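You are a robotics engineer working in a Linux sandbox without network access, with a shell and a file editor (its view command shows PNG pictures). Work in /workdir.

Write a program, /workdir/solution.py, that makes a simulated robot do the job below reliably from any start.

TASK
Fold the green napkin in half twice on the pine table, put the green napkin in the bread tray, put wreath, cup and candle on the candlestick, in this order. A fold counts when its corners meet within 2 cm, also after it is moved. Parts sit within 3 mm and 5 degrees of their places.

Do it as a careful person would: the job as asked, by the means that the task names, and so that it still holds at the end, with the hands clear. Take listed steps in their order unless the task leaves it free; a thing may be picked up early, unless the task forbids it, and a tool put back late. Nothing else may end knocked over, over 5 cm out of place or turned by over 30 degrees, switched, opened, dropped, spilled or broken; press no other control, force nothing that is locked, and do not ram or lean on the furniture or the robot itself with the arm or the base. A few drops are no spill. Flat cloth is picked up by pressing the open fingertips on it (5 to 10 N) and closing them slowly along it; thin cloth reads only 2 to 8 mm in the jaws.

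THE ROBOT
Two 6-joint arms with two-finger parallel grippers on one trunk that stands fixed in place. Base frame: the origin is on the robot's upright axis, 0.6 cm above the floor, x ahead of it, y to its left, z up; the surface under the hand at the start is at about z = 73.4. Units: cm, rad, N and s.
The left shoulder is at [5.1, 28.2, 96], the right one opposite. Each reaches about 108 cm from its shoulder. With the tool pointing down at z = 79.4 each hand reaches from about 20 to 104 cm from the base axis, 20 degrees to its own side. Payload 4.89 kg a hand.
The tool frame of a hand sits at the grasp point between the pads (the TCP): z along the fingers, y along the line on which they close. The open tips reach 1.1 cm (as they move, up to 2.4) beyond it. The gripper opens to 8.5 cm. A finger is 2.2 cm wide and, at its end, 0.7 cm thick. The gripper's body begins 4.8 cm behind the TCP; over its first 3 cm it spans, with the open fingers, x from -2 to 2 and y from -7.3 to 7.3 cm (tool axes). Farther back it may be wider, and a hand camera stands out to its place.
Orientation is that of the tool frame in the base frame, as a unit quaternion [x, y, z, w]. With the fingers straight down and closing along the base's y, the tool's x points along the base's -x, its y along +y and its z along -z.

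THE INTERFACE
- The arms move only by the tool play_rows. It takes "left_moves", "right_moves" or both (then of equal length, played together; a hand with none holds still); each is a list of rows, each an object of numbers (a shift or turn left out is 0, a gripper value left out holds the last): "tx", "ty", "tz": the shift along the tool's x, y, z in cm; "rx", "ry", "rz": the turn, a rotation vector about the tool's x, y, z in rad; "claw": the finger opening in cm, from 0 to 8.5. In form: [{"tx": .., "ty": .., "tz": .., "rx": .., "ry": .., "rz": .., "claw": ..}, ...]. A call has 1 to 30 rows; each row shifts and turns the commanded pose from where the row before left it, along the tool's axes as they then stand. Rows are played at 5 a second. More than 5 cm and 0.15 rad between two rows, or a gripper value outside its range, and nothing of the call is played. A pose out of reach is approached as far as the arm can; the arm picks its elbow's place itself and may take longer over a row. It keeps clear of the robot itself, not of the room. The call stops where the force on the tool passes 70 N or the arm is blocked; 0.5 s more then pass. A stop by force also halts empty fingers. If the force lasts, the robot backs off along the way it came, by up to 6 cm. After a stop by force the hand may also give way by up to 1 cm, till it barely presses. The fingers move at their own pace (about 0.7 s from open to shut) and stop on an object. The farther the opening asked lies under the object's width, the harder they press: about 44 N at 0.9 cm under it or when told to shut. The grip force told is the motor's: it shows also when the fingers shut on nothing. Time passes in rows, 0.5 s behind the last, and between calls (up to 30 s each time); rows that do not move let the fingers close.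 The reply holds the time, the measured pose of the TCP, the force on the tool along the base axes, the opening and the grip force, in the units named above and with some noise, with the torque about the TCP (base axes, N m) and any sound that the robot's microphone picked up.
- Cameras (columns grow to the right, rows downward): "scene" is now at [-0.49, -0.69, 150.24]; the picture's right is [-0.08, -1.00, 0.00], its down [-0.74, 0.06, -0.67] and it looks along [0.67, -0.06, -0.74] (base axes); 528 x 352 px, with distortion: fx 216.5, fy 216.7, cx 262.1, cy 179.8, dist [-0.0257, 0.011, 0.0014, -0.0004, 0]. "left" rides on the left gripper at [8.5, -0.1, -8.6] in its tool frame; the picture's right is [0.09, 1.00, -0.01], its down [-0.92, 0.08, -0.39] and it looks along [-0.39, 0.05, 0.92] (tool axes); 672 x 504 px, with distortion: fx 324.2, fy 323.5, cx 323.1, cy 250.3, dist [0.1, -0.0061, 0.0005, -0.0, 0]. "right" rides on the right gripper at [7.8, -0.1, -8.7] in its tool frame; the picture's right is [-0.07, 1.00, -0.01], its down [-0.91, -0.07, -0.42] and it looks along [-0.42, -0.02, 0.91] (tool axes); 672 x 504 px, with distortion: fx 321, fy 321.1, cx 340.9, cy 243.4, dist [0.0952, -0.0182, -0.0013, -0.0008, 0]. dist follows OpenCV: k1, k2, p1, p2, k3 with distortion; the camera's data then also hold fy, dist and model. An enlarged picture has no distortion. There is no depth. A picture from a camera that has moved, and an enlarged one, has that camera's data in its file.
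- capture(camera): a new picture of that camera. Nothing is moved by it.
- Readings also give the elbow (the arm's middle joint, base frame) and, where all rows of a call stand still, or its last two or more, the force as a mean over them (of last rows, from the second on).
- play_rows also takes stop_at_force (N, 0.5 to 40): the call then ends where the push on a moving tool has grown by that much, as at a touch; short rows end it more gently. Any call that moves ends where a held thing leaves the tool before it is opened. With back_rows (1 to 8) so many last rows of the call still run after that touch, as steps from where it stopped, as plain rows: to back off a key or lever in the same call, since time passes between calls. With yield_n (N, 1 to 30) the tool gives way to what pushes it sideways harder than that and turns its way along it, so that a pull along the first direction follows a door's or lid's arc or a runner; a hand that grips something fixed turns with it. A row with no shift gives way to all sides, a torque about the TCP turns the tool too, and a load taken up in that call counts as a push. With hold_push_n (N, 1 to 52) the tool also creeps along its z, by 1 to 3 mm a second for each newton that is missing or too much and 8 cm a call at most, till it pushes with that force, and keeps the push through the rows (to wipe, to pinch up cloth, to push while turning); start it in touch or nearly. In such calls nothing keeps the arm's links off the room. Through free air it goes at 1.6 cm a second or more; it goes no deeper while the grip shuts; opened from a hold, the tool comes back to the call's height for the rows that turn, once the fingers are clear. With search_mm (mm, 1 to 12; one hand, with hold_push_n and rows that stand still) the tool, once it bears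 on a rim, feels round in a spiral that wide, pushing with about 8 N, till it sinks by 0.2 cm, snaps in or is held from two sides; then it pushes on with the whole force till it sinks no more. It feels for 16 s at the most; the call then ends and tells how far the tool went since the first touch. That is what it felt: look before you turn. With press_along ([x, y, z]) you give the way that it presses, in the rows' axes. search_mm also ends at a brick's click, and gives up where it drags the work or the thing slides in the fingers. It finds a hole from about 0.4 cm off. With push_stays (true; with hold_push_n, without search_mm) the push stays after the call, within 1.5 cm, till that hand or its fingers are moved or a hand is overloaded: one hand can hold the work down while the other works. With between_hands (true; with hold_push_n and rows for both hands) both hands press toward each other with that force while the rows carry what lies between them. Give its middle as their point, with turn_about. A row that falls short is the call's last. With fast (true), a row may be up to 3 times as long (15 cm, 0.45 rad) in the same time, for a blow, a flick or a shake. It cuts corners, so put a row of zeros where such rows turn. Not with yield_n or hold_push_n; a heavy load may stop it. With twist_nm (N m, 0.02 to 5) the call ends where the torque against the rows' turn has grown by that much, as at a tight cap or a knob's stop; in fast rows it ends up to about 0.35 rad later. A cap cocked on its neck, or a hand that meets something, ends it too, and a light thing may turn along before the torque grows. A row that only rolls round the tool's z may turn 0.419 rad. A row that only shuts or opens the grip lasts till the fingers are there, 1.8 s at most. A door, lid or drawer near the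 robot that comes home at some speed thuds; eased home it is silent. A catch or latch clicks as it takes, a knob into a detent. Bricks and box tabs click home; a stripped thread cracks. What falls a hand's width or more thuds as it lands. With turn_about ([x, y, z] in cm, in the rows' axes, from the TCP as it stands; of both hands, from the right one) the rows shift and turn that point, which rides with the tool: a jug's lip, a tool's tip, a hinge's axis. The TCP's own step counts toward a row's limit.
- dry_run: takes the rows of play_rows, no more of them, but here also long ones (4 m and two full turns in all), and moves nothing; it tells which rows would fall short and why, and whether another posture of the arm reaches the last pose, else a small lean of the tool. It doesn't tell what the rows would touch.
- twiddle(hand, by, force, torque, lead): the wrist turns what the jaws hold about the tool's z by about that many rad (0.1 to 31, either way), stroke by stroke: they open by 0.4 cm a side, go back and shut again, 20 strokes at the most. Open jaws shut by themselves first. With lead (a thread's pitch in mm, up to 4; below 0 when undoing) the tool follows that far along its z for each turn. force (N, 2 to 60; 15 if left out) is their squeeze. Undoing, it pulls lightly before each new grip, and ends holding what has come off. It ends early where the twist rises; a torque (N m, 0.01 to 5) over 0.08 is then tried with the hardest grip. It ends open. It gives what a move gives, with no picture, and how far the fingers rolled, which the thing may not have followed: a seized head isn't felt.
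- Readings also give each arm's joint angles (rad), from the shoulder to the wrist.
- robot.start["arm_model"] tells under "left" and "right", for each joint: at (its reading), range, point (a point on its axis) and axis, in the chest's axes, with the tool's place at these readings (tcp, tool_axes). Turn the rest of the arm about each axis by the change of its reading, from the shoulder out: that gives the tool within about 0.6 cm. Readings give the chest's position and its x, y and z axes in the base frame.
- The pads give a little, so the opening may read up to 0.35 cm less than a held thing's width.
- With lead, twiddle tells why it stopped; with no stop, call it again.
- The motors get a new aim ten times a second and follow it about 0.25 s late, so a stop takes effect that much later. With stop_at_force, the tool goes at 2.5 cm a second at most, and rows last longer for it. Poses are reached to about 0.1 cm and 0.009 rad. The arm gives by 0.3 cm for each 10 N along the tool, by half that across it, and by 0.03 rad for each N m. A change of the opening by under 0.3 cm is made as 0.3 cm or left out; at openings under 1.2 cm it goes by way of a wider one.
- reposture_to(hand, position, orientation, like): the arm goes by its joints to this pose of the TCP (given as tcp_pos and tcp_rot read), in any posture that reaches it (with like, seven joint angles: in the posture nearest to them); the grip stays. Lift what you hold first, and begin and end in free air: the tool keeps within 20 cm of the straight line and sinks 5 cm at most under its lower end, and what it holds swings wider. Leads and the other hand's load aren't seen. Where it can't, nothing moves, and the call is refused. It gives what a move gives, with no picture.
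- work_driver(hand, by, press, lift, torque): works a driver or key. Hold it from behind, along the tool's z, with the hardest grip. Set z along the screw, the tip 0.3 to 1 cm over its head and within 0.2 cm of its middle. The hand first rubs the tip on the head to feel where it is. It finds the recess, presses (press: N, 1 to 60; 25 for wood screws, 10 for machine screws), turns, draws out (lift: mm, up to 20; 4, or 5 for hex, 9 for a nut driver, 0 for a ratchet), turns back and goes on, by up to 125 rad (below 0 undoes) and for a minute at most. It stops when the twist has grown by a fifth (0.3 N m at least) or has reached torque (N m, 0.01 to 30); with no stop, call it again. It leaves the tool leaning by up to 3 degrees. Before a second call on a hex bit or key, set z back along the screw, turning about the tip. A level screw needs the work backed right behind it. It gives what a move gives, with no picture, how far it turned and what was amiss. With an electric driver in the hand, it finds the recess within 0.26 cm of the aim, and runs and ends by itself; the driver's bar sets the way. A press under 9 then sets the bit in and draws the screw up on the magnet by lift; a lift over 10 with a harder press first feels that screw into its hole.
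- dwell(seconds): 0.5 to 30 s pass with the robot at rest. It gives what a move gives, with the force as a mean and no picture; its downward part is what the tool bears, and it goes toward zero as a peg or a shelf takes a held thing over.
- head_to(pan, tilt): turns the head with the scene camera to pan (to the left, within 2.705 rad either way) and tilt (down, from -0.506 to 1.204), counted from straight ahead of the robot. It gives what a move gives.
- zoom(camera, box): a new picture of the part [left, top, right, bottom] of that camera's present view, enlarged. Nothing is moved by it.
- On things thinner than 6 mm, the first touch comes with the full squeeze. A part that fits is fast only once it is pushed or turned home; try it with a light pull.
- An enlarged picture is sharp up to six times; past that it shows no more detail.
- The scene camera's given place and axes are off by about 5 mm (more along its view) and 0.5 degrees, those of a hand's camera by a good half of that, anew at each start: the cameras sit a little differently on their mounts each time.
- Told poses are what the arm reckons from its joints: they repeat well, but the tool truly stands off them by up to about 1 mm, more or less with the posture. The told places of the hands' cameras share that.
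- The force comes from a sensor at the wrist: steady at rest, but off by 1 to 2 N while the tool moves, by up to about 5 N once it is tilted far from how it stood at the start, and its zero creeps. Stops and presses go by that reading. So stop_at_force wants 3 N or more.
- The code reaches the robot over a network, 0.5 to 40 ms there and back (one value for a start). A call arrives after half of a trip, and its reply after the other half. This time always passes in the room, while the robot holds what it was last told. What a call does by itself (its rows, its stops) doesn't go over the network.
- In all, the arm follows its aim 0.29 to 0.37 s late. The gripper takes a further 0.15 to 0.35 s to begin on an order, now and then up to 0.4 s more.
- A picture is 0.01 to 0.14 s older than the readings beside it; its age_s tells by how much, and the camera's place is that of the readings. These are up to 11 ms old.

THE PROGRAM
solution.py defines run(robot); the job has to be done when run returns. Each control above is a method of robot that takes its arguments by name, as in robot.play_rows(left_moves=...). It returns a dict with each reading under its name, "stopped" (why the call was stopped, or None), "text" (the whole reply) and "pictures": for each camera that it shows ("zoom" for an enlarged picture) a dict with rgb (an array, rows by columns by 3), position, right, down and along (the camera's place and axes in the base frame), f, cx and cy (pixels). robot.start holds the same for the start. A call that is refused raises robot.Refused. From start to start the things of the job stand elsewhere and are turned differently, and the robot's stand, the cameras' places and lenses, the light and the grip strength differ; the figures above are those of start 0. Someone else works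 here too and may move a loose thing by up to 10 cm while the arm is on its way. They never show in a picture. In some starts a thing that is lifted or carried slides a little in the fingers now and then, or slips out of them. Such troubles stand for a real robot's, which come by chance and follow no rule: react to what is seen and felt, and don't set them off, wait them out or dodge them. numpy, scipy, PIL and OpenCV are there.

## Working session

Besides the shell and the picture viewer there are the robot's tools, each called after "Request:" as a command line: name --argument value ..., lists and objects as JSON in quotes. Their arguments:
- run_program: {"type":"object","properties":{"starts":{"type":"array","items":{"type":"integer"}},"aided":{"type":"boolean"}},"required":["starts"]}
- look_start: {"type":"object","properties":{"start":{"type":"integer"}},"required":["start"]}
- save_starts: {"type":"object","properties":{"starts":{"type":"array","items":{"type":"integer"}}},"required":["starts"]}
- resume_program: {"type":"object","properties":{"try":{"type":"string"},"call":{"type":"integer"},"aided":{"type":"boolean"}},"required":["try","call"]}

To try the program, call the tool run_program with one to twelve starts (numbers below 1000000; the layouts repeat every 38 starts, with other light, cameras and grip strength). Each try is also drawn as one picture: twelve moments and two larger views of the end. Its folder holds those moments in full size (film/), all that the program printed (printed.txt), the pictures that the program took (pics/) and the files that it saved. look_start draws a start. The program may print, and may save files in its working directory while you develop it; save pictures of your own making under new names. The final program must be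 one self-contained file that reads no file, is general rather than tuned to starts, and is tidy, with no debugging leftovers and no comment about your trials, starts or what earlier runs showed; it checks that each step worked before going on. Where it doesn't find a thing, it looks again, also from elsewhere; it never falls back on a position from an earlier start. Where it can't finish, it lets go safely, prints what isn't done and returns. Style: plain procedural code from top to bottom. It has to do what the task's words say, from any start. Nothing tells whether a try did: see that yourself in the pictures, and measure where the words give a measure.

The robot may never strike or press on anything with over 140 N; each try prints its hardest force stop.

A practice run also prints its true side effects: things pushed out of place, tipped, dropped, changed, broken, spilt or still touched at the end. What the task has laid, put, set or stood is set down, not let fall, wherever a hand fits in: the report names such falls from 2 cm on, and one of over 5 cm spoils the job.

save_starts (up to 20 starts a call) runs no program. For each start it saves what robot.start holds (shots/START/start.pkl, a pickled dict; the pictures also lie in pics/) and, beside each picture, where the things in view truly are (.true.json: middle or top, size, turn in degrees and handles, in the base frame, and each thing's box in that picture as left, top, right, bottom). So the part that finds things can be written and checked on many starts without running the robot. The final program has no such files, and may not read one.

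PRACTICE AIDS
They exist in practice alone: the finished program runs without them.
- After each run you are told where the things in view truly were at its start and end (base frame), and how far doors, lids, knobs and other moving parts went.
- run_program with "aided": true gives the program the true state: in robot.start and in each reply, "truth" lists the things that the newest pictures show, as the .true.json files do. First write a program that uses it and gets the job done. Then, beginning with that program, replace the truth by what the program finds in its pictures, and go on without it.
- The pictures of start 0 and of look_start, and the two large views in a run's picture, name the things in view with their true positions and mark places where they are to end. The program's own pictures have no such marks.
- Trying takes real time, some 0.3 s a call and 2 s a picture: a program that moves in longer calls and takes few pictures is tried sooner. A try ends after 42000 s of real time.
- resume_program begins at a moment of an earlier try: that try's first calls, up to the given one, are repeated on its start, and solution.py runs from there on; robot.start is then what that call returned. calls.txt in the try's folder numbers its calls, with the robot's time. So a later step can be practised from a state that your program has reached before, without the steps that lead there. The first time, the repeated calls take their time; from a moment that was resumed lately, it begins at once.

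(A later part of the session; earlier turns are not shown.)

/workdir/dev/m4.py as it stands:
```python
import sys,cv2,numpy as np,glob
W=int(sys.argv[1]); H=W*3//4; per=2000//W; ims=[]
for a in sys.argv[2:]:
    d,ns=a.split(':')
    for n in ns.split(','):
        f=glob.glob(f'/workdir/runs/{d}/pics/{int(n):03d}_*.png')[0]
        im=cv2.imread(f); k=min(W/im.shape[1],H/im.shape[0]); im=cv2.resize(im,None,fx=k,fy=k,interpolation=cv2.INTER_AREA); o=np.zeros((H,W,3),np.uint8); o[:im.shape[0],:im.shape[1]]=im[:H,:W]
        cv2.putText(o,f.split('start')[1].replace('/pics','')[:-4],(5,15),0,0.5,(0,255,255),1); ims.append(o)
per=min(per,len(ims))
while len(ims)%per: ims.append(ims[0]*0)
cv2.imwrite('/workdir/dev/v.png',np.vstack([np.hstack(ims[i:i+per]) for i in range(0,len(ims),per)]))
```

View /workdir/runs/061_start1994/film.png

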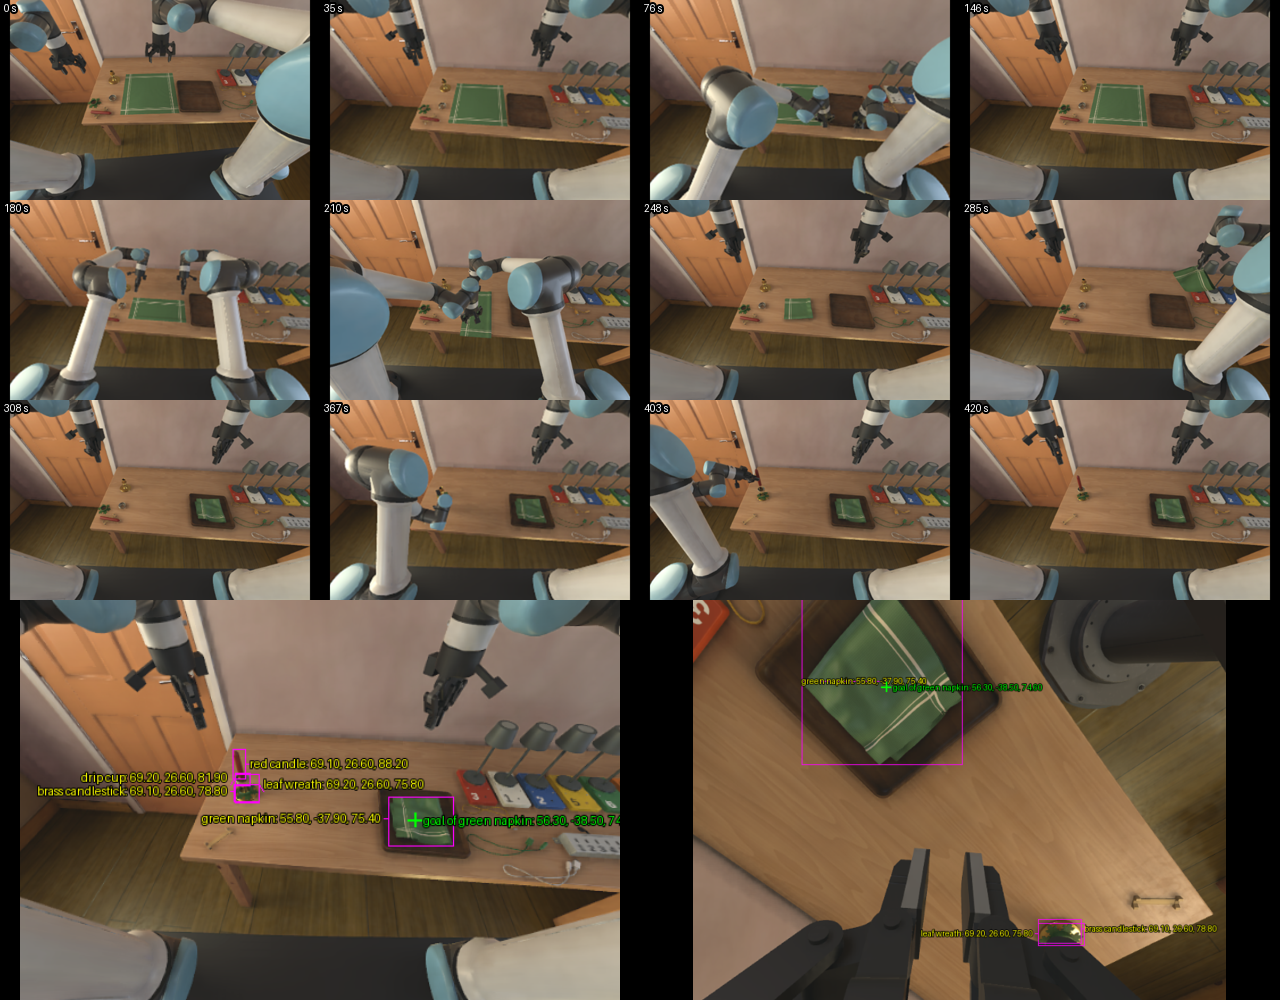

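Request:
run_program --starts '[2000,2001,2002,2003,2004,2005,2006,2007,2008,2009,2010,2011]'

```text
start 2000: the program ran to its end; ended at 332 s after 309 calls; force stops 0; side effects: none; picture: runs/062_start2000/film.png
truly, at the start (base frame, cm): green napkin middle [59.3, 2.8, 73.3], its own corners [[36.2, 19.1, 73.3], [43.0, -20.3, 73.3], [82.4, -13.5, 73.3], [75.6, 25.9, 73.3]], 100% lying open; pine table top [68.6, -46.6, 73.2], turned -175.0 degrees; bread tray top [64.5, -31.6, 73.9], turned -84.0 degrees; brass candlestick middle [80.9, 39.5, 77.9], turned 63.0 degrees; leaf wreath middle [41.8, 30.0, 74.0], turned -166.0 degrees; drip cup middle [59.0, 33.1, 74.0], turned -58.0 degrees; red candle middle [33.6, 34.7, 74.6], turned 88.0 degrees; bread tray middle [64.5, -31.6, 74.5], turned -84.0 degrees; candle rest middle [33.6, 35.1, 73.8], turned -92.0 degrees
truly, at the end (base frame, cm): green napkin middle [63.7, -31.4, 74.5], its own corners [[54.5, -23.8, 74.3], [54.9, -23.6, 74.0], [54.0, -23.5, 74.1], [54.4, -24.1, 74.3]], 24% lying open; pine table top [68.6, -46.6, 73.2], turned -175.0 degrees; bread tray top [64.5, -31.6, 73.9], turned -84.0 degrees; brass candlestick middle [74.3, 33.8, 77.9], turned 64.0 degrees; leaf wreath middle [74.3, 33.6, 74.9], turned -165.0 degrees; drip cup middle [74.4, 33.9, 81.0], turned -59.0 degrees; red candle middle [74.3, 33.8, 87.2], turned -47.0 degrees
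truly, parts that move: door lever turns from 0 (shut) to 40 (open) degrees: -0 at the start, -0 to -0 on the way, -0 at the end

start 2001: the program ran to its end; ended at 310 s after 333 calls; force stops 0; side effects: none; picture: runs/062_start2001/film.png
truly, at the start (base frame, cm): green napkin middle [60.9, 0.0, 74.3], its own corners [[40.6, 19.7, 74.3], [41.3, -20.3, 74.3], [81.3, -19.7, 74.3], [80.6, 20.3, 74.3]], 100% lying open; pine table top [67.6, -48.6, 74.3], turned 180.0 degrees; bread tray top [52.1, -35.5, 74.8], turned -98.0 degrees; brass candlestick middle [79.1, 32.4, 79.0], turned 26.0 degrees; leaf wreath middle [53.8, 33.9, 75.0], turned 95.0 degrees; drip cup middle [67.6, 29.0, 75.0], turned 72.0 degrees; red candle middle [38.7, 33.2, 75.6], turned 87.0 degrees; candle rest middle [38.9, 34.3, 74.8], turned -132.0 degrees; bread tray middle [52.1, -35.5, 75.4], turned -98.0 degrees
truly, at the end (base frame, cm): green napkin middle [51.5, -35.6, 75.4], its own corners [[44.3, -25.7, 76.1], [44.0, -25.6, 76.2], [44.2, -26.5, 75.4], [44.2, -25.9, 76.2]], 24% lying open; pine table top [67.6, -48.6, 74.3], turned 180.0 degrees; bread tray top [52.1, -35.5, 74.8], turned -98.0 degrees; brass candlestick middle [79.1, 32.4, 79.0], turned 26.0 degrees; leaf wreath middle [79.2, 32.5, 76.0], turned 95.0 degrees; drip cup middle [79.1, 32.4, 82.0], turned 71.0 degrees; red candle middle [79.1, 32.4, 88.1], turned -51.0 degrees
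truly, parts that move: door lever turns from 0 (shut) to 40 (open) degrees: -0 at the start, -0 to -0 on the way, -0 at the end

start 2002: the program ran to its end; ended at 313 s after 339 calls; force stops 0; side effects: none; picture: runs/062_start2002/film.png
truly, at the start (base frame, cm): green napkin middle [72.8, 15.9, 74.0], its own corners [[50.2, 32.9, 74.0], [55.7, -6.7, 74.0], [95.3, -1.2, 74.0], [89.8, 38.4, 74.0]], 100% lying open; pine table top [86.8, -31.8, 74.0], turned -174.0 degrees; bread tray top [72.8, -20.9, 74.6], turned -80.0 degrees; brass candlestick middle [81.7, 47.7, 78.7], turned -17.0 degrees; leaf wreath middle [63.4, 51.7, 74.7], turned -80.0 degrees; drip cup middle [70.6, 43.3, 74.7], turned -86.0 degrees; red candle middle [47.7, 45.7, 75.3], turned 101.0 degrees; candle rest middle [47.7, 46.0, 74.5], turned -79.0 degrees; bread tray middle [72.8, -20.9, 75.3], turned -80.0 degrees
truly, at the end (base frame, cm): green napkin middle [72.4, -21.1, 75.1], its own corners [[62.8, -14.4, 75.1], [62.8, -13.3, 75.0], [62.8, -13.3, 74.9], [63.2, -14.4, 75.2]], 25% lying open; pine table top [86.8, -31.8, 74.0], turned -174.0 degrees; bread tray top [72.8, -20.9, 74.6], turned -80.0 degrees; brass candlestick middle [81.7, 47.7, 78.7], turned -17.0 degrees; leaf wreath middle [81.7, 47.6, 75.7], turned -81.0 degrees; drip cup middle [81.7, 47.7, 81.7], turned -87.0 degrees; red candle middle [81.7, 47.7, 88.0], turned -45.0 degrees

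start 2003: the program ran to its end; ended at 303 s after 312 calls; force stops 0; side effects: none; picture: runs/062_start2003/film.png
truly, at the start (base frame, cm): green napkin middle [61.3, -5.5, 74.1], its own corners [[44.1, 16.9, 74.1], [38.9, -22.8, 74.1], [78.6, -27.9, 74.1], [83.7, 11.7, 74.1]], 100% lying open; pine table top [63.4, -56.2, 74.0], turned 174.0 degrees; bread tray top [59.0, -41.9, 74.6], turned -107.0 degrees; brass candlestick middle [77.8, 24.6, 79.0], turned -59.0 degrees; leaf wreath middle [56.4, 29.4, 74.8], turned 4.0 degrees; drip cup middle [61.4, 18.8, 74.8], turned -102.0 degrees; red candle middle [43.8, 26.2, 75.4], turned -115.0 degrees; candle rest middle [44.3, 25.5, 74.6], turned -164.0 degrees; bread tray middle [59.0, -41.9, 75.2], turned -107.0 degrees
truly, at the end (base frame, cm): green napkin middle [58.9, -41.5, 75.6], its own corners [[54.3, -31.1, 75.8], [54.0, -30.7, 75.8], [53.7, -30.4, 75.7], [54.0, -30.8, 76.3]], 24% lying open; pine table top [63.4, -56.2, 74.0], turned 174.0 degrees; bread tray top [59.0, -41.9, 74.6], turned -107.0 degrees; brass candlestick middle [77.8, 24.6, 79.0], turned -59.0 degrees; leaf wreath middle [77.7, 24.6, 75.8], turned 5.0 degrees; drip cup middle [77.8, 24.5, 82.1], turned -102.0 degrees; red candle middle [77.8, 24.6, 88.6], turned -57.0 degrees
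truly, parts that move: door lever turns from 0 (shut) to 40 (open) degrees: -0 at the start, -0 to -0 on the way, -0 at the end

start 2004: the program ran to its end; ended at 379 s after 367 calls; force stops 0; side effects: none; picture: runs/062_start2004/film.png
truly, at the start (base frame, cm): green napkin middle [66.6, 4.6, 74.9], its own corners [[47.7, 25.6, 74.9], [45.6, -14.4, 74.9], [85.6, -16.4, 74.9], [87.6, 23.5, 74.9]], 100% lying open; pine table top [74.0, -46.9, 74.9], turned 177.0 degrees; bread tray top [69.9, -31.3, 75.5], turned -90.0 degrees; brass candlestick middle [74.5, 31.8, 79.6], turned 102.0 degrees; leaf wreath middle [62.9, 37.7, 75.7], turned -98.0 degrees; drip cup middle [59.9, 28.5, 75.7], turned 90.0 degrees; red candle middle [47.2, 37.1, 76.3], turned 96.0 degrees; candle rest middle [47.2, 37.5, 75.4], turned -84.0 degrees; bread tray middle [69.9, -31.3, 76.2], turned -90.0 degrees
truly, at the end (base frame, cm): green napkin middle [69.3, -30.9, 76.1], its own corners [[61.8, -22.3, 77.0], [62.1, -22.0, 76.9], [61.9, -21.7, 76.9], [61.2, -22.7, 77.1]], 24% lying open; pine table top [74.0, -46.9, 74.9], turned 177.0 degrees; bread tray top [69.9, -31.3, 75.5], turned -90.0 degrees; brass candlestick middle [74.5, 31.7, 79.6], turned 102.0 degrees; leaf wreath middle [74.6, 31.6, 76.6], turned -104.0 degrees; drip cup middle [74.5, 31.7, 82.6], turned 89.0 degrees; red candle middle [74.4, 31.7, 88.8], turned -54.0 degrees

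start 2005: the program ran to its end; ended at 302 s after 309 calls; force stops 0; side effects: none; picture: runs/062_start2005/film.png
truly, at the start (base frame, cm): green napkin middle [73.0, -4.9, 74.5], its own corners [[51.7, 13.7, 74.5], [54.4, -26.2, 74.5], [94.3, -23.6, 74.5], [91.7, 16.3, 74.5]], 100% lying open; pine table top [80.3, -55.5, 74.4], turned -179.0 degrees; bread tray top [73.9, -42.5, 75.0], turned -86.0 degrees; brass candlestick middle [82.1, 22.3, 79.4], turned -75.0 degrees; leaf wreath middle [60.6, 30.2, 75.2], turned -84.0 degrees; drip cup middle [68.4, 19.1, 75.2], turned -93.0 degrees; red candle middle [50.8, 26.9, 75.8], turned -98.0 degrees; candle rest middle [50.7, 26.8, 75.0], turned -54.0 degrees
truly, at the end (base frame, cm): green napkin middle [73.6, -41.6, 75.7], its own corners [[64.3, -33.9, 75.6], [64.6, -33.8, 75.6], [64.4, -33.8, 75.0], [64.0, -33.9, 76.2]], 24% lying open; pine table top [80.3, -55.5, 74.4], turned -179.0 degrees; bread tray top [73.9, -42.5, 75.0], turned -86.0 degrees; brass candlestick middle [82.1, 22.3, 79.4], turned -75.0 degrees; leaf wreath middle [82.1, 22.3, 76.2], turned -82.0 degrees; drip cup middle [82.1, 22.3, 82.6], turned -93.0 degrees; red candle middle [82.1, 22.3, 89.1], turned -46.0 degrees; candle rest middle [50.7, 26.8, 75.0], turned -54.0 degrees

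start 2006: the program ran to its end; ended at 326 s after 330 calls; force stops 0; side effects: none; picture: runs/062_start2006/film.png
truly, at the start (base frame, cm): green napkin middle [50.6, 8.1, 73.9], its own corners [[29.1, 26.5, 73.9], [32.3, -13.4, 73.9], [72.1, -10.2, 73.9], [69.0, 29.6, 73.9]], 100% lying open; pine table top [68.4, -43.0, 73.9], turned -176.0 degrees; bread tray top [58.3, -30.7, 74.5], turned -87.0 degrees; brass candlestick middle [77.5, 34.4, 78.7], turned 13.0 degrees; leaf wreath middle [45.8, 35.9, 74.7], turned 101.0 degrees; drip cup middle [60.9, 37.2, 74.7], turned -60.0 degrees; red candle middle [32.0, 34.7, 75.3], turned 91.0 degrees; candle rest middle [32.0, 35.1, 74.4], turned -89.0 degrees; bread tray middle [58.3, -30.7, 75.2], turned -87.0 degrees
truly, at the end (base frame, cm): green napkin middle [58.1, -30.7, 75.6], its own corners [[49.8, -23.4, 77.8], [49.9, -22.7, 77.8], [49.0, -22.9, 77.7], [49.8, -23.1, 77.9]], 24% lying open; pine table top [68.4, -43.0, 73.9], turned -176.0 degrees; bread tray top [58.3, -30.7, 74.5], turned -87.0 degrees; brass candlestick middle [77.5, 34.4, 78.7], turned 12.0 degrees; leaf wreath middle [77.4, 34.3, 75.6], turned 101.0 degrees; drip cup middle [77.5, 34.3, 81.8], turned -61.0 degrees; red candle middle [77.5, 34.5, 88.2], turned -47.0 degrees
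truly, parts that move: door lever turns from 0 (shut) to 40 (open) degrees: -0 at the start, -0 to -0 on the way, -0 at the end

start 2007: the program ran to its end; ended at 273 s after 275 calls; force stops 0; side effects: none; picture: runs/062_start2007/film.png
truly, at the start (base frame, cm): green napkin middle [62.3, -12.4, 74.9], its own corners [[43.2, 8.4, 74.9], [41.6, -31.6, 74.9], [81.5, -33.2, 74.9], [83.1, 6.8, 74.9]], 100% lying open; pine table top [68.2, -62.2, 74.9], turned 177.0 degrees; bread tray top [52.6, -47.8, 75.5], turned -94.0 degrees; brass candlestick middle [88.2, 3.2, 79.6], turned 4.0 degrees; leaf wreath middle [65.2, 27.2, 75.7], turned 22.0 degrees; drip cup middle [71.9, 14.6, 75.7], turned -99.0 degrees; red candle middle [46.5, 19.8, 76.2], turned -176.0 degrees; candle rest middle [46.5, 20.7, 75.4], turned -138.0 degrees; bread tray middle [52.6, -47.8, 76.1], turned -94.0 degrees
truly, at the end (base frame, cm): green napkin middle [52.6, -47.1, 76.1], its own corners [[45.1, -38.0, 76.6], [45.2, -38.1, 76.3], [45.0, -38.0, 76.2], [44.7, -38.2, 76.7]], 25% lying open; pine table top [68.2, -62.2, 74.9], turned 177.0 degrees; bread tray top [52.6, -47.8, 75.5], turned -94.0 degrees; brass candlestick middle [88.2, 3.2, 79.6], turned 4.0 degrees; leaf wreath middle [87.5, 3.7, 83.5], turned 28.0 degrees; drip cup middle [71.9, 14.6, 75.7], turned -99.0 degrees; red candle middle [46.5, 19.8, 76.2], turned -176.0 degrees
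Stopped because the candlestick was not found. Not done: wreath on the candlestick, cup on the candlestick, candle in the candlestick.

start 2008: the program ran to its end; ended at 420 s after 357 calls; force stops 0; side effects: none; picture: runs/062_start2008/film.png
truly, at the start (base frame, cm): green napkin middle [58.7, -5.6, 73.1], its own corners [[40.5, 16.0, 73.1], [37.1, -23.8, 73.1], [77.0, -27.2, 73.1], [80.3, 12.7, 73.1]], 100% lying open; pine table top [66.8, -55.3, 73.1], turned 178.0 degrees; bread tray top [56.2, -39.8, 73.7], turned -93.0 degrees; brass candlestick middle [77.5, 28.2, 77.8], turned 179.0 degrees; leaf wreath middle [57.9, 29.9, 73.8], turned -81.0 degrees; drip cup middle [60.4, 19.6, 73.8], turned -85.0 degrees; red candle middle [40.4, 30.0, 74.4], turned 159.0 degrees; candle rest middle [40.9, 31.0, 73.6], turned -69.0 degrees; bread tray middle [56.2, -39.8, 74.3], turned -93.0 degrees; door lever middle [107.6, 55.2, 101.1], turned to -0.0 degrees (shut 0.0, open 40.0)
truly, at the end (base frame, cm): green napkin middle [56.5, -40.8, 74.5], its own corners [[48.8, -32.3, 73.8], [48.9, -32.1, 73.8], [48.7, -31.9, 73.7], [48.2, -32.5, 73.8]], 23% lying open; pine table top [66.8, -55.3, 73.1], turned 178.0 degrees; bread tray top [56.7, -41.7, 73.7], turned -92.0 degrees; brass candlestick middle [77.5, 28.2, 77.8], turned 179.0 degrees; leaf wreath middle [77.5, 28.2, 74.8], turned -82.0 degrees; drip cup middle [77.6, 28.2, 80.8], turned -87.0 degrees; red candle middle [77.5, 28.3, 86.9], turned -62.0 degrees
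truly, parts that move: door lever turns from 0 (shut) to 40 (open) degrees: -0 at the start, -0 to -0 on the way, -0 at the end

start 2009: the program ran to its end; ended at 322 s after 327 calls; force stops 0; side effects: none; picture: runs/062_start2009/film.png
truly, at the start (base frame, cm): green napkin middle [58.6, -10.3, 74.9], its own corners [[39.1, 10.2, 74.9], [38.2, -29.8, 74.9], [78.2, -30.8, 74.9], [79.1, 9.2, 74.9]], 100% lying open; pine table top [68.4, -59.4, 74.9], turned 178.0 degrees; bread tray top [59.3, -46.4, 75.5], turned -90.0 degrees; brass candlestick middle [80.4, 21.2, 79.7], turned -67.0 degrees; leaf wreath middle [54.3, 26.5, 75.6], turned -95.0 degrees; drip cup middle [54.9, 16.4, 75.6], turned -69.0 degrees; red candle middle [40.1, 22.8, 76.3], turned 86.0 degrees; bread tray middle [59.3, -46.4, 76.2], turned -90.0 degrees; candle rest middle [40.1, 23.2, 75.4], turned -94.0 degrees
truly, at the end (base frame, cm): green napkin middle [58.7, -46.5, 76.0], its own corners [[51.0, -37.7, 76.6], [51.1, -37.6, 76.6], [50.6, -37.4, 76.6], [50.7, -37.7, 76.8]], 25% lying open; pine table top [68.4, -59.4, 74.9], turned 178.0 degrees; bread tray top [59.3, -46.4, 75.5], turned -90.0 degrees; brass candlestick middle [90.2, 22.0, 79.7], turned -69.0 degrees; leaf wreath middle [90.1, 21.8, 76.6], turned -99.0 degrees; drip cup middle [90.2, 21.9, 82.8], turned -69.0 degrees; red candle middle [90.2, 21.9, 89.2], turned -54.0 degrees
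truly, parts that move: door lever turns from 0 (shut) to 40 (open) degrees: -0 at the start, -0 to -0 on the way, -0 at the end

start 2010: the program ran to its end; ended at 350 s after 350 calls; force stops 0; side effects: none; picture: runs/062_start2010/film.png
truly, at the start (base frame, cm): green napkin middle [71.6, 2.3, 73.2], its own corners [[50.6, 21.2, 73.2], [52.7, -18.8, 73.2], [92.6, -16.6, 73.2], [90.5, 23.3, 73.2]], 100% lying open; pine table top [83.5, -47.1, 73.2], turned -178.0 degrees; bread tray top [64.2, -33.2, 73.8], turned -84.0 degrees; brass candlestick middle [88.2, 31.1, 77.9], turned 137.0 degrees; leaf wreath middle [63.1, 30.9, 73.9], turned 87.0 degrees; drip cup middle [73.8, 31.1, 73.9], turned -84.0 degrees; red candle middle [50.3, 31.2, 74.5], turned 46.0 degrees; candle rest middle [50.3, 31.5, 73.7], turned -89.0 degrees; bread tray middle [64.2, -33.2, 74.4], turned -84.0 degrees
truly, at the end (base frame, cm): green napkin middle [63.8, -32.5, 74.4], its own corners [[54.7, -25.3, 75.0], [54.8, -25.6, 74.9], [53.8, -24.8, 75.0], [54.5, -25.5, 75.2]], 25% lying open; pine table top [83.5, -47.1, 73.2], turned -178.0 degrees; bread tray top [64.2, -33.2, 73.8], turned -84.0 degrees; brass candlestick middle [88.2, 31.1, 77.9], turned 137.0 degrees; leaf wreath middle [88.4, 31.2, 74.9], turned 84.0 degrees; drip cup middle [88.3, 31.1, 80.9], turned -84.0 degrees; red candle middle [88.2, 31.1, 87.2], turned -50.0 degrees; candle rest middle [50.3, 31.5, 73.7], turned -89.0 degrees

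start 2011: the program ran to its end; ended at 417 s after 343 calls; force stops 0; side effects: none; picture: runs/062_start2011/film.png
truly, at the start (base frame, cm): green napkin middle [68.0, -6.0, 75.0], its own corners [[49.8, 15.6, 75.0], [46.4, -24.2, 75.0], [86.2, -27.7, 75.0], [89.7, 12.2, 75.0]], 100% lying open; pine table top [72.2, -56.2, 75.0], turned 173.0 degrees; bread tray top [65.0, -42.2, 75.6], turned -101.0 degrees; brass candlestick middle [92.9, 25.0, 79.6], turned 5.0 degrees; leaf wreath middle [67.2, 29.7, 75.7], turned -84.0 degrees; drip cup middle [77.2, 20.7, 75.7], turned -85.0 degrees; red candle middle [55.8, 28.0, 76.3], turned 77.0 degrees; candle rest middle [55.9, 28.3, 75.5], turned -103.0 degrees; bread tray middle [65.0, -42.2, 76.3], turned -101.0 degrees
truly, at the end (base frame, cm): green napkin middle [65.2, -43.2, 76.5], its own corners [[59.1, -33.6, 76.5], [59.6, -33.0, 76.7], [59.4, -32.6, 75.6], [58.9, -33.6, 76.6]], 23% lying open; pine table top [72.2, -56.2, 75.0], turned 173.0 degrees; bread tray top [65.0, -44.0, 75.6], turned -100.0 degrees; brass candlestick middle [102.2, 23.2, 79.6], turned 4.0 degrees; leaf wreath middle [102.3, 23.1, 76.6], turned -83.0 degrees; drip cup middle [102.2, 23.2, 82.6], turned -85.0 degrees; red candle middle [102.2, 23.2, 88.8], turned -57.0 degrees; candle rest middle [55.8, 28.4, 75.5], turned -103.0 degrees
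truly, parts that move: door lever turns from 0 (shut) to 40 (open) degrees: -0 at the start, -0 to -0 on the way, -0 at the end
```

```bash
cd /workdir/dev && tail -75 ../runs/062_start2007/calls.txt | awk '{printf "%s:%s:%s ", $1,$2,substr($4,1,4)}'; echo; ls ../runs/062_start2007/pics | grep png | tail -42 | tr '\n' ' '
```

```text
201:186.9:play 202:188.4:play 203:189.8:play 204:191.1:play 205:191.9:play 206:191.9:capt 207:192.0:zoom 208:194.5:play 209:195.6:play 210:198.7:play 211:198.7:capt 212:198.8:zoom 213:199.5:capt 214:199.5:zoom 215:199.7:dry_ 216:203.6:play 217:203.6:capt 218:203.6:zoom 219:204.6:capt 220:204.6:zoom 221:208.5:play 222:208.6:capt 223:208.8:dry_ 224:211.3:play 225:211.3:capt 226:211.3:zoom 227:213.6:play 228:213.6:capt 229:213.6:zoom 230:216.3:play 231:218.1:play 232:220.2:play 233:223.6:play 234:223.6:capt 235:223.7:zoom 236:226.1:play 237:229.1:play 238:231.2:play 239:233.4:play 240:235.3:play 241:236.3:play 242:236.3:dry_ 243:237.6:play 244:239.8:play 245:239.9:capt 246:239.9:zoom 247:241.1:play 248:243.6:play 249:243.6:capt 250:245.5:play 251:245.5:capt 252:245.6:zoom 253:245.9:dry_ 254:248.9:play 255:249.0:capt 256:249.0:zoom 257:250.3:play 258:253.3:play 259:253.4:capt 260:253.4:zoom 261:253.7:dry_ 262:256.8:play 263:256.8:capt 264:256.8:zoom 265:258.0:play 266:260.7:play 267:260.7:capt 268:262.9:play 269:262.9:capt 270:265.0:play 271:265.0:capt 272:267.4:play 273:270.1:play 274:270.1:capt 275:273.0:play 
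190_scene.png 191_zoom.png 192_left.png 193_right.png 200_scene.png 201_zoom.png 202_left.png 203_right.png 213_scene.png 214_zoom.png 226_scene.png 227_zoom.png 231_scene.png 232_zoom.png 233_scene.png 234_zoom.png 237_left.png 238_zoom.png 239_left.png 240_zoom.png 242_left.png 246_left.png 247_zoom.png 249_left.png 250_zoom.png 256_left.png 257_zoom.png 268_left.png 269_zoom.png 272_left.png 274_scene.png 275_zoom.png 278_left.png 279_zoom.png 282_scene.png 283_zoom.png 286_left.png 287_zoom.png 290_left.png 292_left.png 294_left.png 298_right.png 
```

```bash
cd /workdir/dev && python3 m4.py 490 '062_start2007:238,247,250,257,269,272,279,287'
```

```text
(no output)
```

View /workdir/dev/v.png

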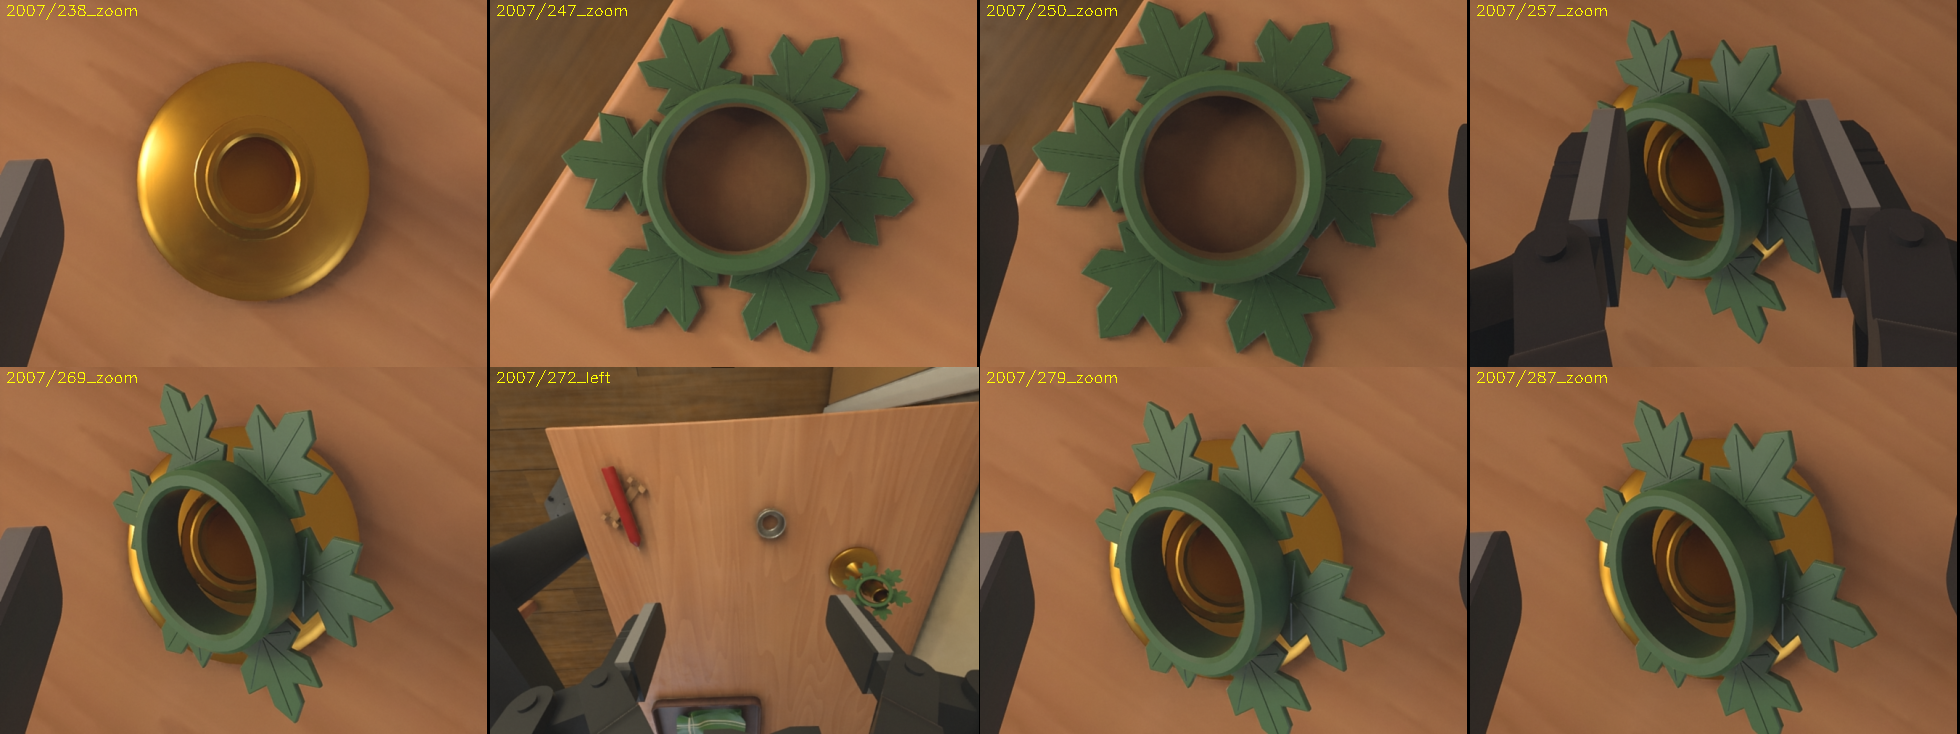

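```bash
cd /workdir; cmp solution.py dev/final_062.py && echo same; wc -l solution.py dev/src/*; ls | head -50; ls -d */ ; ls runs 2>/dev/null | tail -15
```

```text
same
  1353 solution.py
    42 dev/src/00_head.py
   166 dev/src/10_motion.py
    98 dev/src/20_pictures.py
   157 dev/src/25_things.py
   161 dev/src/30_survey.py
   407 dev/src/40_cloth.py
   347 dev/src/60_parts.py
    31 dev/src/90_run.py
    51 dev/src/dbg.py
  2813 total
__pycache__
dev
pics
runs
shots
solution.py
start0
__pycache__/
dev/
pics/
runs/
shots/
start0/
061_start1997
061_start1998
061_start1999
062_start2000
062_start2001
062_start2002
062_start2003
062_start2004
062_start2005
062_start2006
062_start2007
062_start2008
062_start2009
062_start2010
062_start2011
```

```bash
cd /workdir; cat dev/src/60_parts.py
```

```text
# ---------------------------------------------------------------- the candlestick

def slanted(heading, lean=SLANT):
    """Tool axes with the fingers pointing down and along a heading, the camera on the upper side."""
    return turn_z(heading) @ turn_y(-lean) @ turn_z(np.pi) @ DOWN


def free_heading(job, place, at_stick=False):
    """A heading from which the slanted left hand can come down on a place."""
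    for heading in (0.6, 1.0, 0.35, 1.4, -0.35, -0.6, 1.9, -1.0, -1.5, 2.4):
        poses = [tips_at(at_height(place, z) + along(heading), slanted(heading)) for z in (15, 8, 1)]
        if (at_stick or clear_of_stick(job, poses)) and in_reach(job, {"left": poses}):
            return heading
    raise RuntimeError("a part is out of the hand's reach")


def camera_over(job, place, z, heading, **options):
    """Puts the left camera straight above a place, with the fingertips at the given height."""
    axes = slanted(heading)
    goal = at_height(place - axes @ job.left_camera, z - axes[2, 2] * tip_reach(0))
    return move(job, {"left": (goal, axes)}, **options)


def locate(job, thing, place=None):
    """Brings the left camera over a round thing. Returns its middle, its radius and the hand's heading."""
    for attempt in range(5):
        if attempt or place is None:
            place = search(job, thing.name, PART_VIEWS[max(attempt - 1, 0):], find_round_thing, thing)
        heading = free_heading(job, place, thing is STICK)
        rise(job, ["left"])
        camera_over(job, place, 13, heading, claw=8.5)
        found = look_for_circles(job, "left", at_height(place, thing.height), thing.rims, 1.5)
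        if V.get("blind") and thing is STICK and job.wreathed: print("  foot", job.dbg); found = None  #DBG
        if not found and thing is STICK and job.wreathed:   # the leaves can hide too much of the foot
            found = look_for_circles(job, "left", at_height(place, job.socket[2]), STEM_RIMS, 1.5)
        if found:
            check(job, thing.name, found[0], found[1], job.dbg, heading)  #DBG
            return *found, heading
        print("  no circles", thing.name, job.dbg)  #DBG
    raise RuntimeError(f"the {thing.name} was not found")


def locate_stick(job):
    """Finds the top of the socket. The candlestick is as tall as its foot is wide."""
    place, radius, job.stick_heading = locate(job, STICK, job.socket)
    if not job.wreathed:
        job.socket = at_height(place, 2 * radius - 0.08)
    elif np.linalg.norm((place - job.socket)[:2]) > 0.15:   # the bare foot gave the finer measure
        job.socket = at_height(place, job.socket[2])


def ring_grip(ring, bottom, heading):
    """The tool pose that holds wreath or cup with the middle of its underside at a given place."""
    return tips_at(bottom + ring.grip * UP + 0.7 * along(heading), slanted(heading), ring.width)


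def holds(job, width):
    return abs(gap(job, "left") - width) < 0.7


def let_go(job, opening):
    set_claw(job, "left", opening)
    shift(job, ["left"], 1.5 * UP, step=1)
    job.picked_at = None


def put_back(job):
    """Sets down what the left hand still holds where it was picked up."""
    if job.picked_at and gap(job, "left") > 1:
        for place, axes in (pose(job, "left"), job.picked_at):
            move(job, {"left": (at_height(place, CLEAR + 8), axes)}, step=3)
        move(job, {"left": (job.picked_at[0] + 2 * UP, job.picked_at[1])}, step=3)
        shift(job, ["left"], -2.3 * UP, step=0.3, stop_at_force=4)
        let_go(job, min(gap(job, "left") + 2, 8.5))
    job.picked_at = None


def pick_ring(job, ring):
    place, _, heading = locate(job, ring)
    move(job, {"left": ring_grip(ring, at_height(place, 3), heading)})
    found = look_for_circles(job, "left", place, ring.rims, 1)
    if not found:
        return False
    move(job, {"left": ring_grip(ring, at_height(found[0], 0), heading)}, claw=7, step=0.6, stop_at_force=12)
    set_claw(job, "left", ring.width - 1.2)
    print("  grip", gap(job, "left"), job.now["left_grasp_force"])  #DBG
    job.picked_at = pose(job, "left")
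    if not holds(job, ring.width):
        let_go(job, 7.5)
    rise(job, ["left"], step=2)
    return holds(job, ring.width)


def centre_ring(job, ring):
    """Holds the ring right over the socket, and checks through its hole that the socket is still there."""
    move(job, {"left": ring_grip(ring, job.socket + 1.5 * UP, job.stick_heading)}, step=3)
    for _ in range(3):
        picture = look(job, "left", circle(job.socket + 3 * UP, 4))
        rim = find_circles(job, picture, job.socket + (1.5 + ring.height) * UP, ring.rims, 1.2)
        if not holds(job, ring.width) or not rim:
            return False
        check(job, ring.name, rim[0], job.dbg)  #DBG
        error = at_height(job.socket - rim[0], 0)
        if np.linalg.norm(error) < 0.06:
            break
        shift(job, ["left"], error)
    socket = find_circles(job, picture, job.socket, SOCKET_RIMS, 0.8)
    print("  socket", socket and socket[0] - job.socket, job.dbg)  #DBG
    return bool(socket) and np.linalg.norm(socket[0] - job.socket) < 0.5


def lower_ring(job, ring):
    """Lowers the held ring till it rests, feeling for the way if it catches, and lets go. False if it stays caught."""
    seated = ring_grip(ring, job.socket * [1, 1, ring.seat], job.stick_heading)[0][2]
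    for _ in range(3):
        shift(job, ["left"], (seated - 0.8 - pose(job, "left")[0][2]) * UP, step=0.35, stop_at_force=4)
        place, axes = pose(job, "left")
        print("  above seat", place[2] - seated)  #DBG
        if place[2] < seated + 1.0 or not holds(job, ring.width):
            let_go(job, 7.5)
            return True
        play(job, {"left": [{}] * 3}, hold_push_n=8, search_mm=5, press_along=(-UP @ axes).tolist())
    return False


def fit_ring(job, ring):
    """One try at taking wreath or cup from the table to its seat. Whether it was let go of there."""
    lowered = pick_ring(job, ring) and centre_ring(job, ring) and lower_ring(job, ring)
    put_back(job)
    return lowered


def wreath_offset(job):
    """How far the wreath sits off the candlestick's axis: its six leaves look alike from its middle. Or None."""
    centre = job.socket * [1, 1, WREATH.seat] + 0.3 * UP
    picture = look(job, "left", circle(centre, 7))
    spokes = circle(0, 1, 180)[:, None] * np.arange(3.2, 5.2, 0.1)[:, None]

    def likeness(offset):
        greenness = np.log(np.nan_to_num(colours(job, picture, centre + offset + spokes)) + 8) @ [-1, 1, 0]
        return greenness.reshape(6, 30, -1).mean(axis=0).std(axis=0).mean()

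    offset = np.zeros(3)
    for half, step in ((0.75, 0.15), (0.12, 0.03)):
        offset = max(grid(offset, half, step).reshape(-1, 3), key=likeness)
    job.dbg = likeness(offset); print("  leaves", job.dbg)  #DBG
    return offset if likeness(offset) > 0.07 else None


def put_wreath(job):
    nudges = 0
    for _ in range(8):
        locate_stick(job)
        offset = wreath_offset(job)
        if offset is None:
            job.wreathed = fit_ring(job, WREATH)
            continue
        job.wreathed = True
        print("  offset", offset); result(job, "wreath")  #DBG
        if np.linalg.norm(offset) < (0.2, 0.24, 0.3)[min(nudges, 2)]:
            return
        move(job, {"left": ring_grip(WREATH, job.socket + offset, job.stick_heading)}, claw=7.5)
        shift(job, ["left"], (WREATH.seat - 1) * job.socket[2] * UP, step=0.5, stop_at_force=8)
        set_claw(job, "left", WREATH.width - 1.2)
        shift(job, ["left"], 0.6 * UP - offset, step=0.3)
        lower_ring(job, WREATH)
        nudges += 1
    raise RuntimeError("the wreath does not sit in its place")


def cup_is_seated(job):
    """Whether the scene camera finds the cup's rim round the socket at the height of its seat."""
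    park(job)
    rim = job.socket * [1, 1, CUP.seat] + CUP.height * UP
    found = look_for_circles(job, "scene", rim, CUP.rims, 1.5)
    print("  cup rim", found and found[0] - rim, job.dbg); result(job, "cup")  #DBG
    return bool(found) and np.linalg.norm(found[0] - rim) < 0.7


def put_cup(job):
    for _ in range(8):
        fit_ring(job, CUP)
        if cup_is_seated(job):
            return
        locate_stick(job)
        if cup_is_seated(job):
            return
    raise RuntimeError("the cup does not sit in its place")


def candle_outline(job, picture, start, end, across):
    """Middles and widths of the red body on cuts along a line, one per millimetre. The width is 0 where there is none."""
    line = np.linspace(start, end, round(np.linalg.norm(end - start) / 0.1))
    points = line[:, None] + np.arange(-3, 3, 0.03)[:, None] * across
    rgb = cv2.blur(np.nan_to_num(colours(job, picture, points)), (3, 3))
    redness = rgb @ [1, -2, 1] / (rgb[..., 0] + 20)
    red = redness > max(0.2, (np.percentile(redness, 93) + max(np.percentile(redness, 40), 0)) / 2)
    red = ndimage.binary_closing(ndimage.binary_opening(red, np.ones((3, 9))), np.ones((1, 25)))
    counts = red.sum(axis=1)
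    return (points * red[..., None]).sum(axis=1) / np.maximum(counts, 1)[:, None], 0.03 * counts


def find_lying_candle(job, centre, heading):
    """The middle of the candle's blunt foot and the heading from its point to the foot, or None."""
    picture, half = look(job, "left", circle(centre, 10)), 10 * along(heading)
    middles, widths = candle_outline(job, picture, centre - half, centre + half, along(heading + np.pi / 2))
    body, shaft = np.flatnonzero(widths > 0.6), middles[np.abs(widths - CANDLE_WIDTH) < 0.4]
    if not 120 < len(body) < 170 or len(shaft) < 80 or body[0] < 3 or body[-1] > len(widths) - 4:
        return None
    heading = heading_of(shaft[-40:].mean(axis=0) - shaft[:40].mean(axis=0))
    if widths[body[:12]].sum() > widths[body[-12:]].sum():
        body, heading = body[::-1], wrap(heading + np.pi)
    return shaft.mean(axis=0) + (middles[body[-1]] - shaft.mean(axis=0)) @ along(heading) * along(heading), heading


def pick_candle(job):
    """Takes the candle by its middle. Returns its foot and its axis in the tool frame, or None."""
    corners = search(job, "candle", PART_VIEWS, find_patch, "red", 2.3, 13.8, 1.4)
    start, end = sides(corners)[np.argmax(side_lengths(corners))]
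    centre, heading = corners.mean(axis=0), heading_of(end - start) % np.pi
    for z in (13, 13, 6):
        for lean in (SLANT, 0.45, 0.2, 0):
            poses = [tips_at(at_height(centre - back * along(heading), height), slanted(heading, lean))
                     for back, height in ((4 * lean, z), (0, 1))]
            if clear_of_stick(job, poses) and in_reach(job, {"left": poses}):
                break
        move(job, {"left": poses[0]}, claw=8.5)
        found = find_lying_candle(job, centre, heading)
        if not found:
            return None
        foot, heading = found
        centre = foot - 7.2 * along(heading)
    check(job, "candle", centre, heading, lean)  #DBG
    set_claw(job, "left", 3.8)
    tips = at_height(centre, 0.7 + 1.1 * np.sin(lean)) + 1.2 * lean * along(heading)
    move(job, {"left": tips_at(tips + 2.5 * UP, slanted(heading, lean))})
    shift(job, ["left"], -2.5 * UP, step=0.4, stop_at_force=6)
    set_claw(job, "left", 0)
    place, axes = job.picked_at = pose(job, "left")
    print("  grip", gap(job, "left"), job.now["left_grasp_force"], place - tips_at(tips, axes)[0])  #DBG
    if not holds(job, CANDLE_WIDTH):
        let_go(job, min(gap(job, "left") + 2, 8.5))
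    rise(job, ["left"], step=2)
    return SimpleNamespace(foot=(foot - place) @ axes, axis=-along(heading) @ axes) if holds(job, CANDLE_WIDTH) else None


def sight_candle(job, picture):
    """The plane through the camera that holds the upright candle's axis, and the heights of its ends. Or None."""
    eye = camera_pose(job, picture)[0]
    across = along(heading_of(job.socket - eye) + np.pi / 2)
    middles, widths = candle_outline(job, picture, job.socket + UP, job.socket + 18 * UP, across)
    full = np.abs(widths - CANDLE_WIDTH) < 0.35
    if full.sum() < 25:
        return None
    shaft = middles[np.abs(widths - np.median(widths[full])) < 0.1]
    slope = (eye[2] - job.socket[2]) / np.linalg.norm((eye - job.socket)[:2])
    heights = middles[widths > 0.6, 2]
    return SimpleNamespace(eye=eye, normal=np.linalg.svd(shaft - eye)[2][2],
                           foot=heights[0] + 0.42 * CANDLE_WIDTH * slope, top=heights[-1])


def crossing(eyes, normals, z):
    """The point at this height on two planes."""
    return np.linalg.solve([*normals, UP], [normals[0] @ eyes[0], normals[1] @ eyes[1], z])


def measure_candle(job):
    """The upright candle's foot, axis and top height, and the socket if it shows, from two cameras. Or None."""
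    column = np.vstack([circle(job.socket - UP, 3), circle(job.socket + 17 * UP, 3)])
    pictures = [look(job, camera, column) for camera in ("left", "scene")]
    views = [sight_candle(job, picture) for picture in pictures]
    if not all(views):
        print("  views", views)  #DBG
        return None
    eyes = [view.eye for view in views]
    foot, above = (crossing(eyes, [view.normal for view in views], views[1].foot + z) for z in (0, 1))
    rims = [find_circles(job, picture, job.socket, SOCKET_RIMS, 0.8) for picture in pictures]
    socket = None
    if all(rims):
        socket = crossing(eyes, [np.cross(rim[0] - eye, UP) for rim, eye in zip(rims, eyes)], job.socket[2])
    print("  candle off", foot - job.socket, np.degrees(above - foot)[:2], views[0].foot - views[1].foot, "top", views[1].top - job.socket[2], "socket", socket is not None and socket - job.socket); result(job, "candle")  #DBG
    return SimpleNamespace(foot=foot, axis=(above - foot) / np.linalg.norm(above - foot), top=views[1].top, socket=socket)


def line_up_candle(job, held):
    """Turns the candle upright and brings its foot right over the socket."""
    for heading in (-0.9, -0.7, -0.5, -0.3, -0.1):
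        axes = turn_z(heading) @ turn_y(np.arcsin(-held.axis[2]) - np.pi / 2) @ DOWN
        if in_reach(job, {"left": [(job.socket + z * UP - axes @ held.foot, axes) for z in (5, -3)]}):
            break
    shift(job, ["left"], 7 * UP, step=3)
    move(job, {"left": (job.socket + 5 * UP - axes @ held.foot, axes)}, step=3)
    for _ in range(5):
        if not holds(job, CANDLE_WIDTH):
            return False
        move(job, {"left": (job.socket + 2.5 * UP - axes @ held.foot, axes)}, step=0.5, stop_at_force=6)
        seen = measure_candle(job)
        if not seen or seen.socket is None:
            return False
        job.socket = seen.socket
        place, axes = pose(job, "left")
        held.foot, held.axis = (seen.foot - place) @ axes, seen.axis @ axes
        error = np.linalg.norm((seen.foot - job.socket)[:2])
        if error < 0.06 and np.linalg.norm(seen.axis[:2]) < 0.02:
            break
        axes = Rotation.from_rotvec(np.cross(seen.axis, UP)).as_matrix() @ axes
    return error < 0.3


def push_candle_home(job, held):
    """Lowers the candle into the socket, presses it upright to the bottom and lets go."""
    place, axes = pose(job, "left")
    level = job.socket[2] - (axes @ held.foot)[2]   # the tool's height when the foot is at the socket's rim
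    shift(job, ["left"], (level - 3.3 - place[2]) * UP, step=0.25, stop_at_force=4)
    for _ in range(4):
        depth = level - pose(job, "left")[0][2]
        print("  depth", depth)  #DBG
        if not holds(job, CANDLE_WIDTH):
            break
        feel = {} if depth > 1.5 else {"search_mm": 2 if depth > 0.4 else 5}
        play(job, {"left": [{}] * 4}, hold_push_n=15, press_along=(-UP @ axes).tolist(), **feel)
        seen = measure_candle(job)
        if seen and np.linalg.norm(seen.axis[:2]) > 0.02:
            shift(job, ["left"], -np.linalg.norm(held.foot) * at_height(seen.axis, 0), step=0.2)
        elif level - pose(job, "left")[0][2] > 1.8:
            break
    print("  depth", level - pose(job, "left")[0][2]); result(job, "candle")  #DBG
    if level - pose(job, "left")[0][2] > 1.8 or not holds(job, CANDLE_WIDTH):
        let_go(job, 6)
        shift(job, ["left"], 2 * UP - 7 * along(heading_of(axes[:, 2])), step=2, claw=8.5)


def put_candle(job):
    for _ in range(8):
        held = pick_candle(job)
        if held and line_up_candle(job, held):
            push_candle_home(job, held)
            seen = None if job.picked_at else measure_candle(job)
            if seen and np.linalg.norm(seen.axis[:2]) < 0.085 and abs(seen.top / job.socket[2] - 2.2) < 0.08:
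                return
            if seen:   # another look from above would knock it
                break
        put_back(job)
        locate_stick(job)
    raise RuntimeError("the candle does not stand upright in the socket")
```

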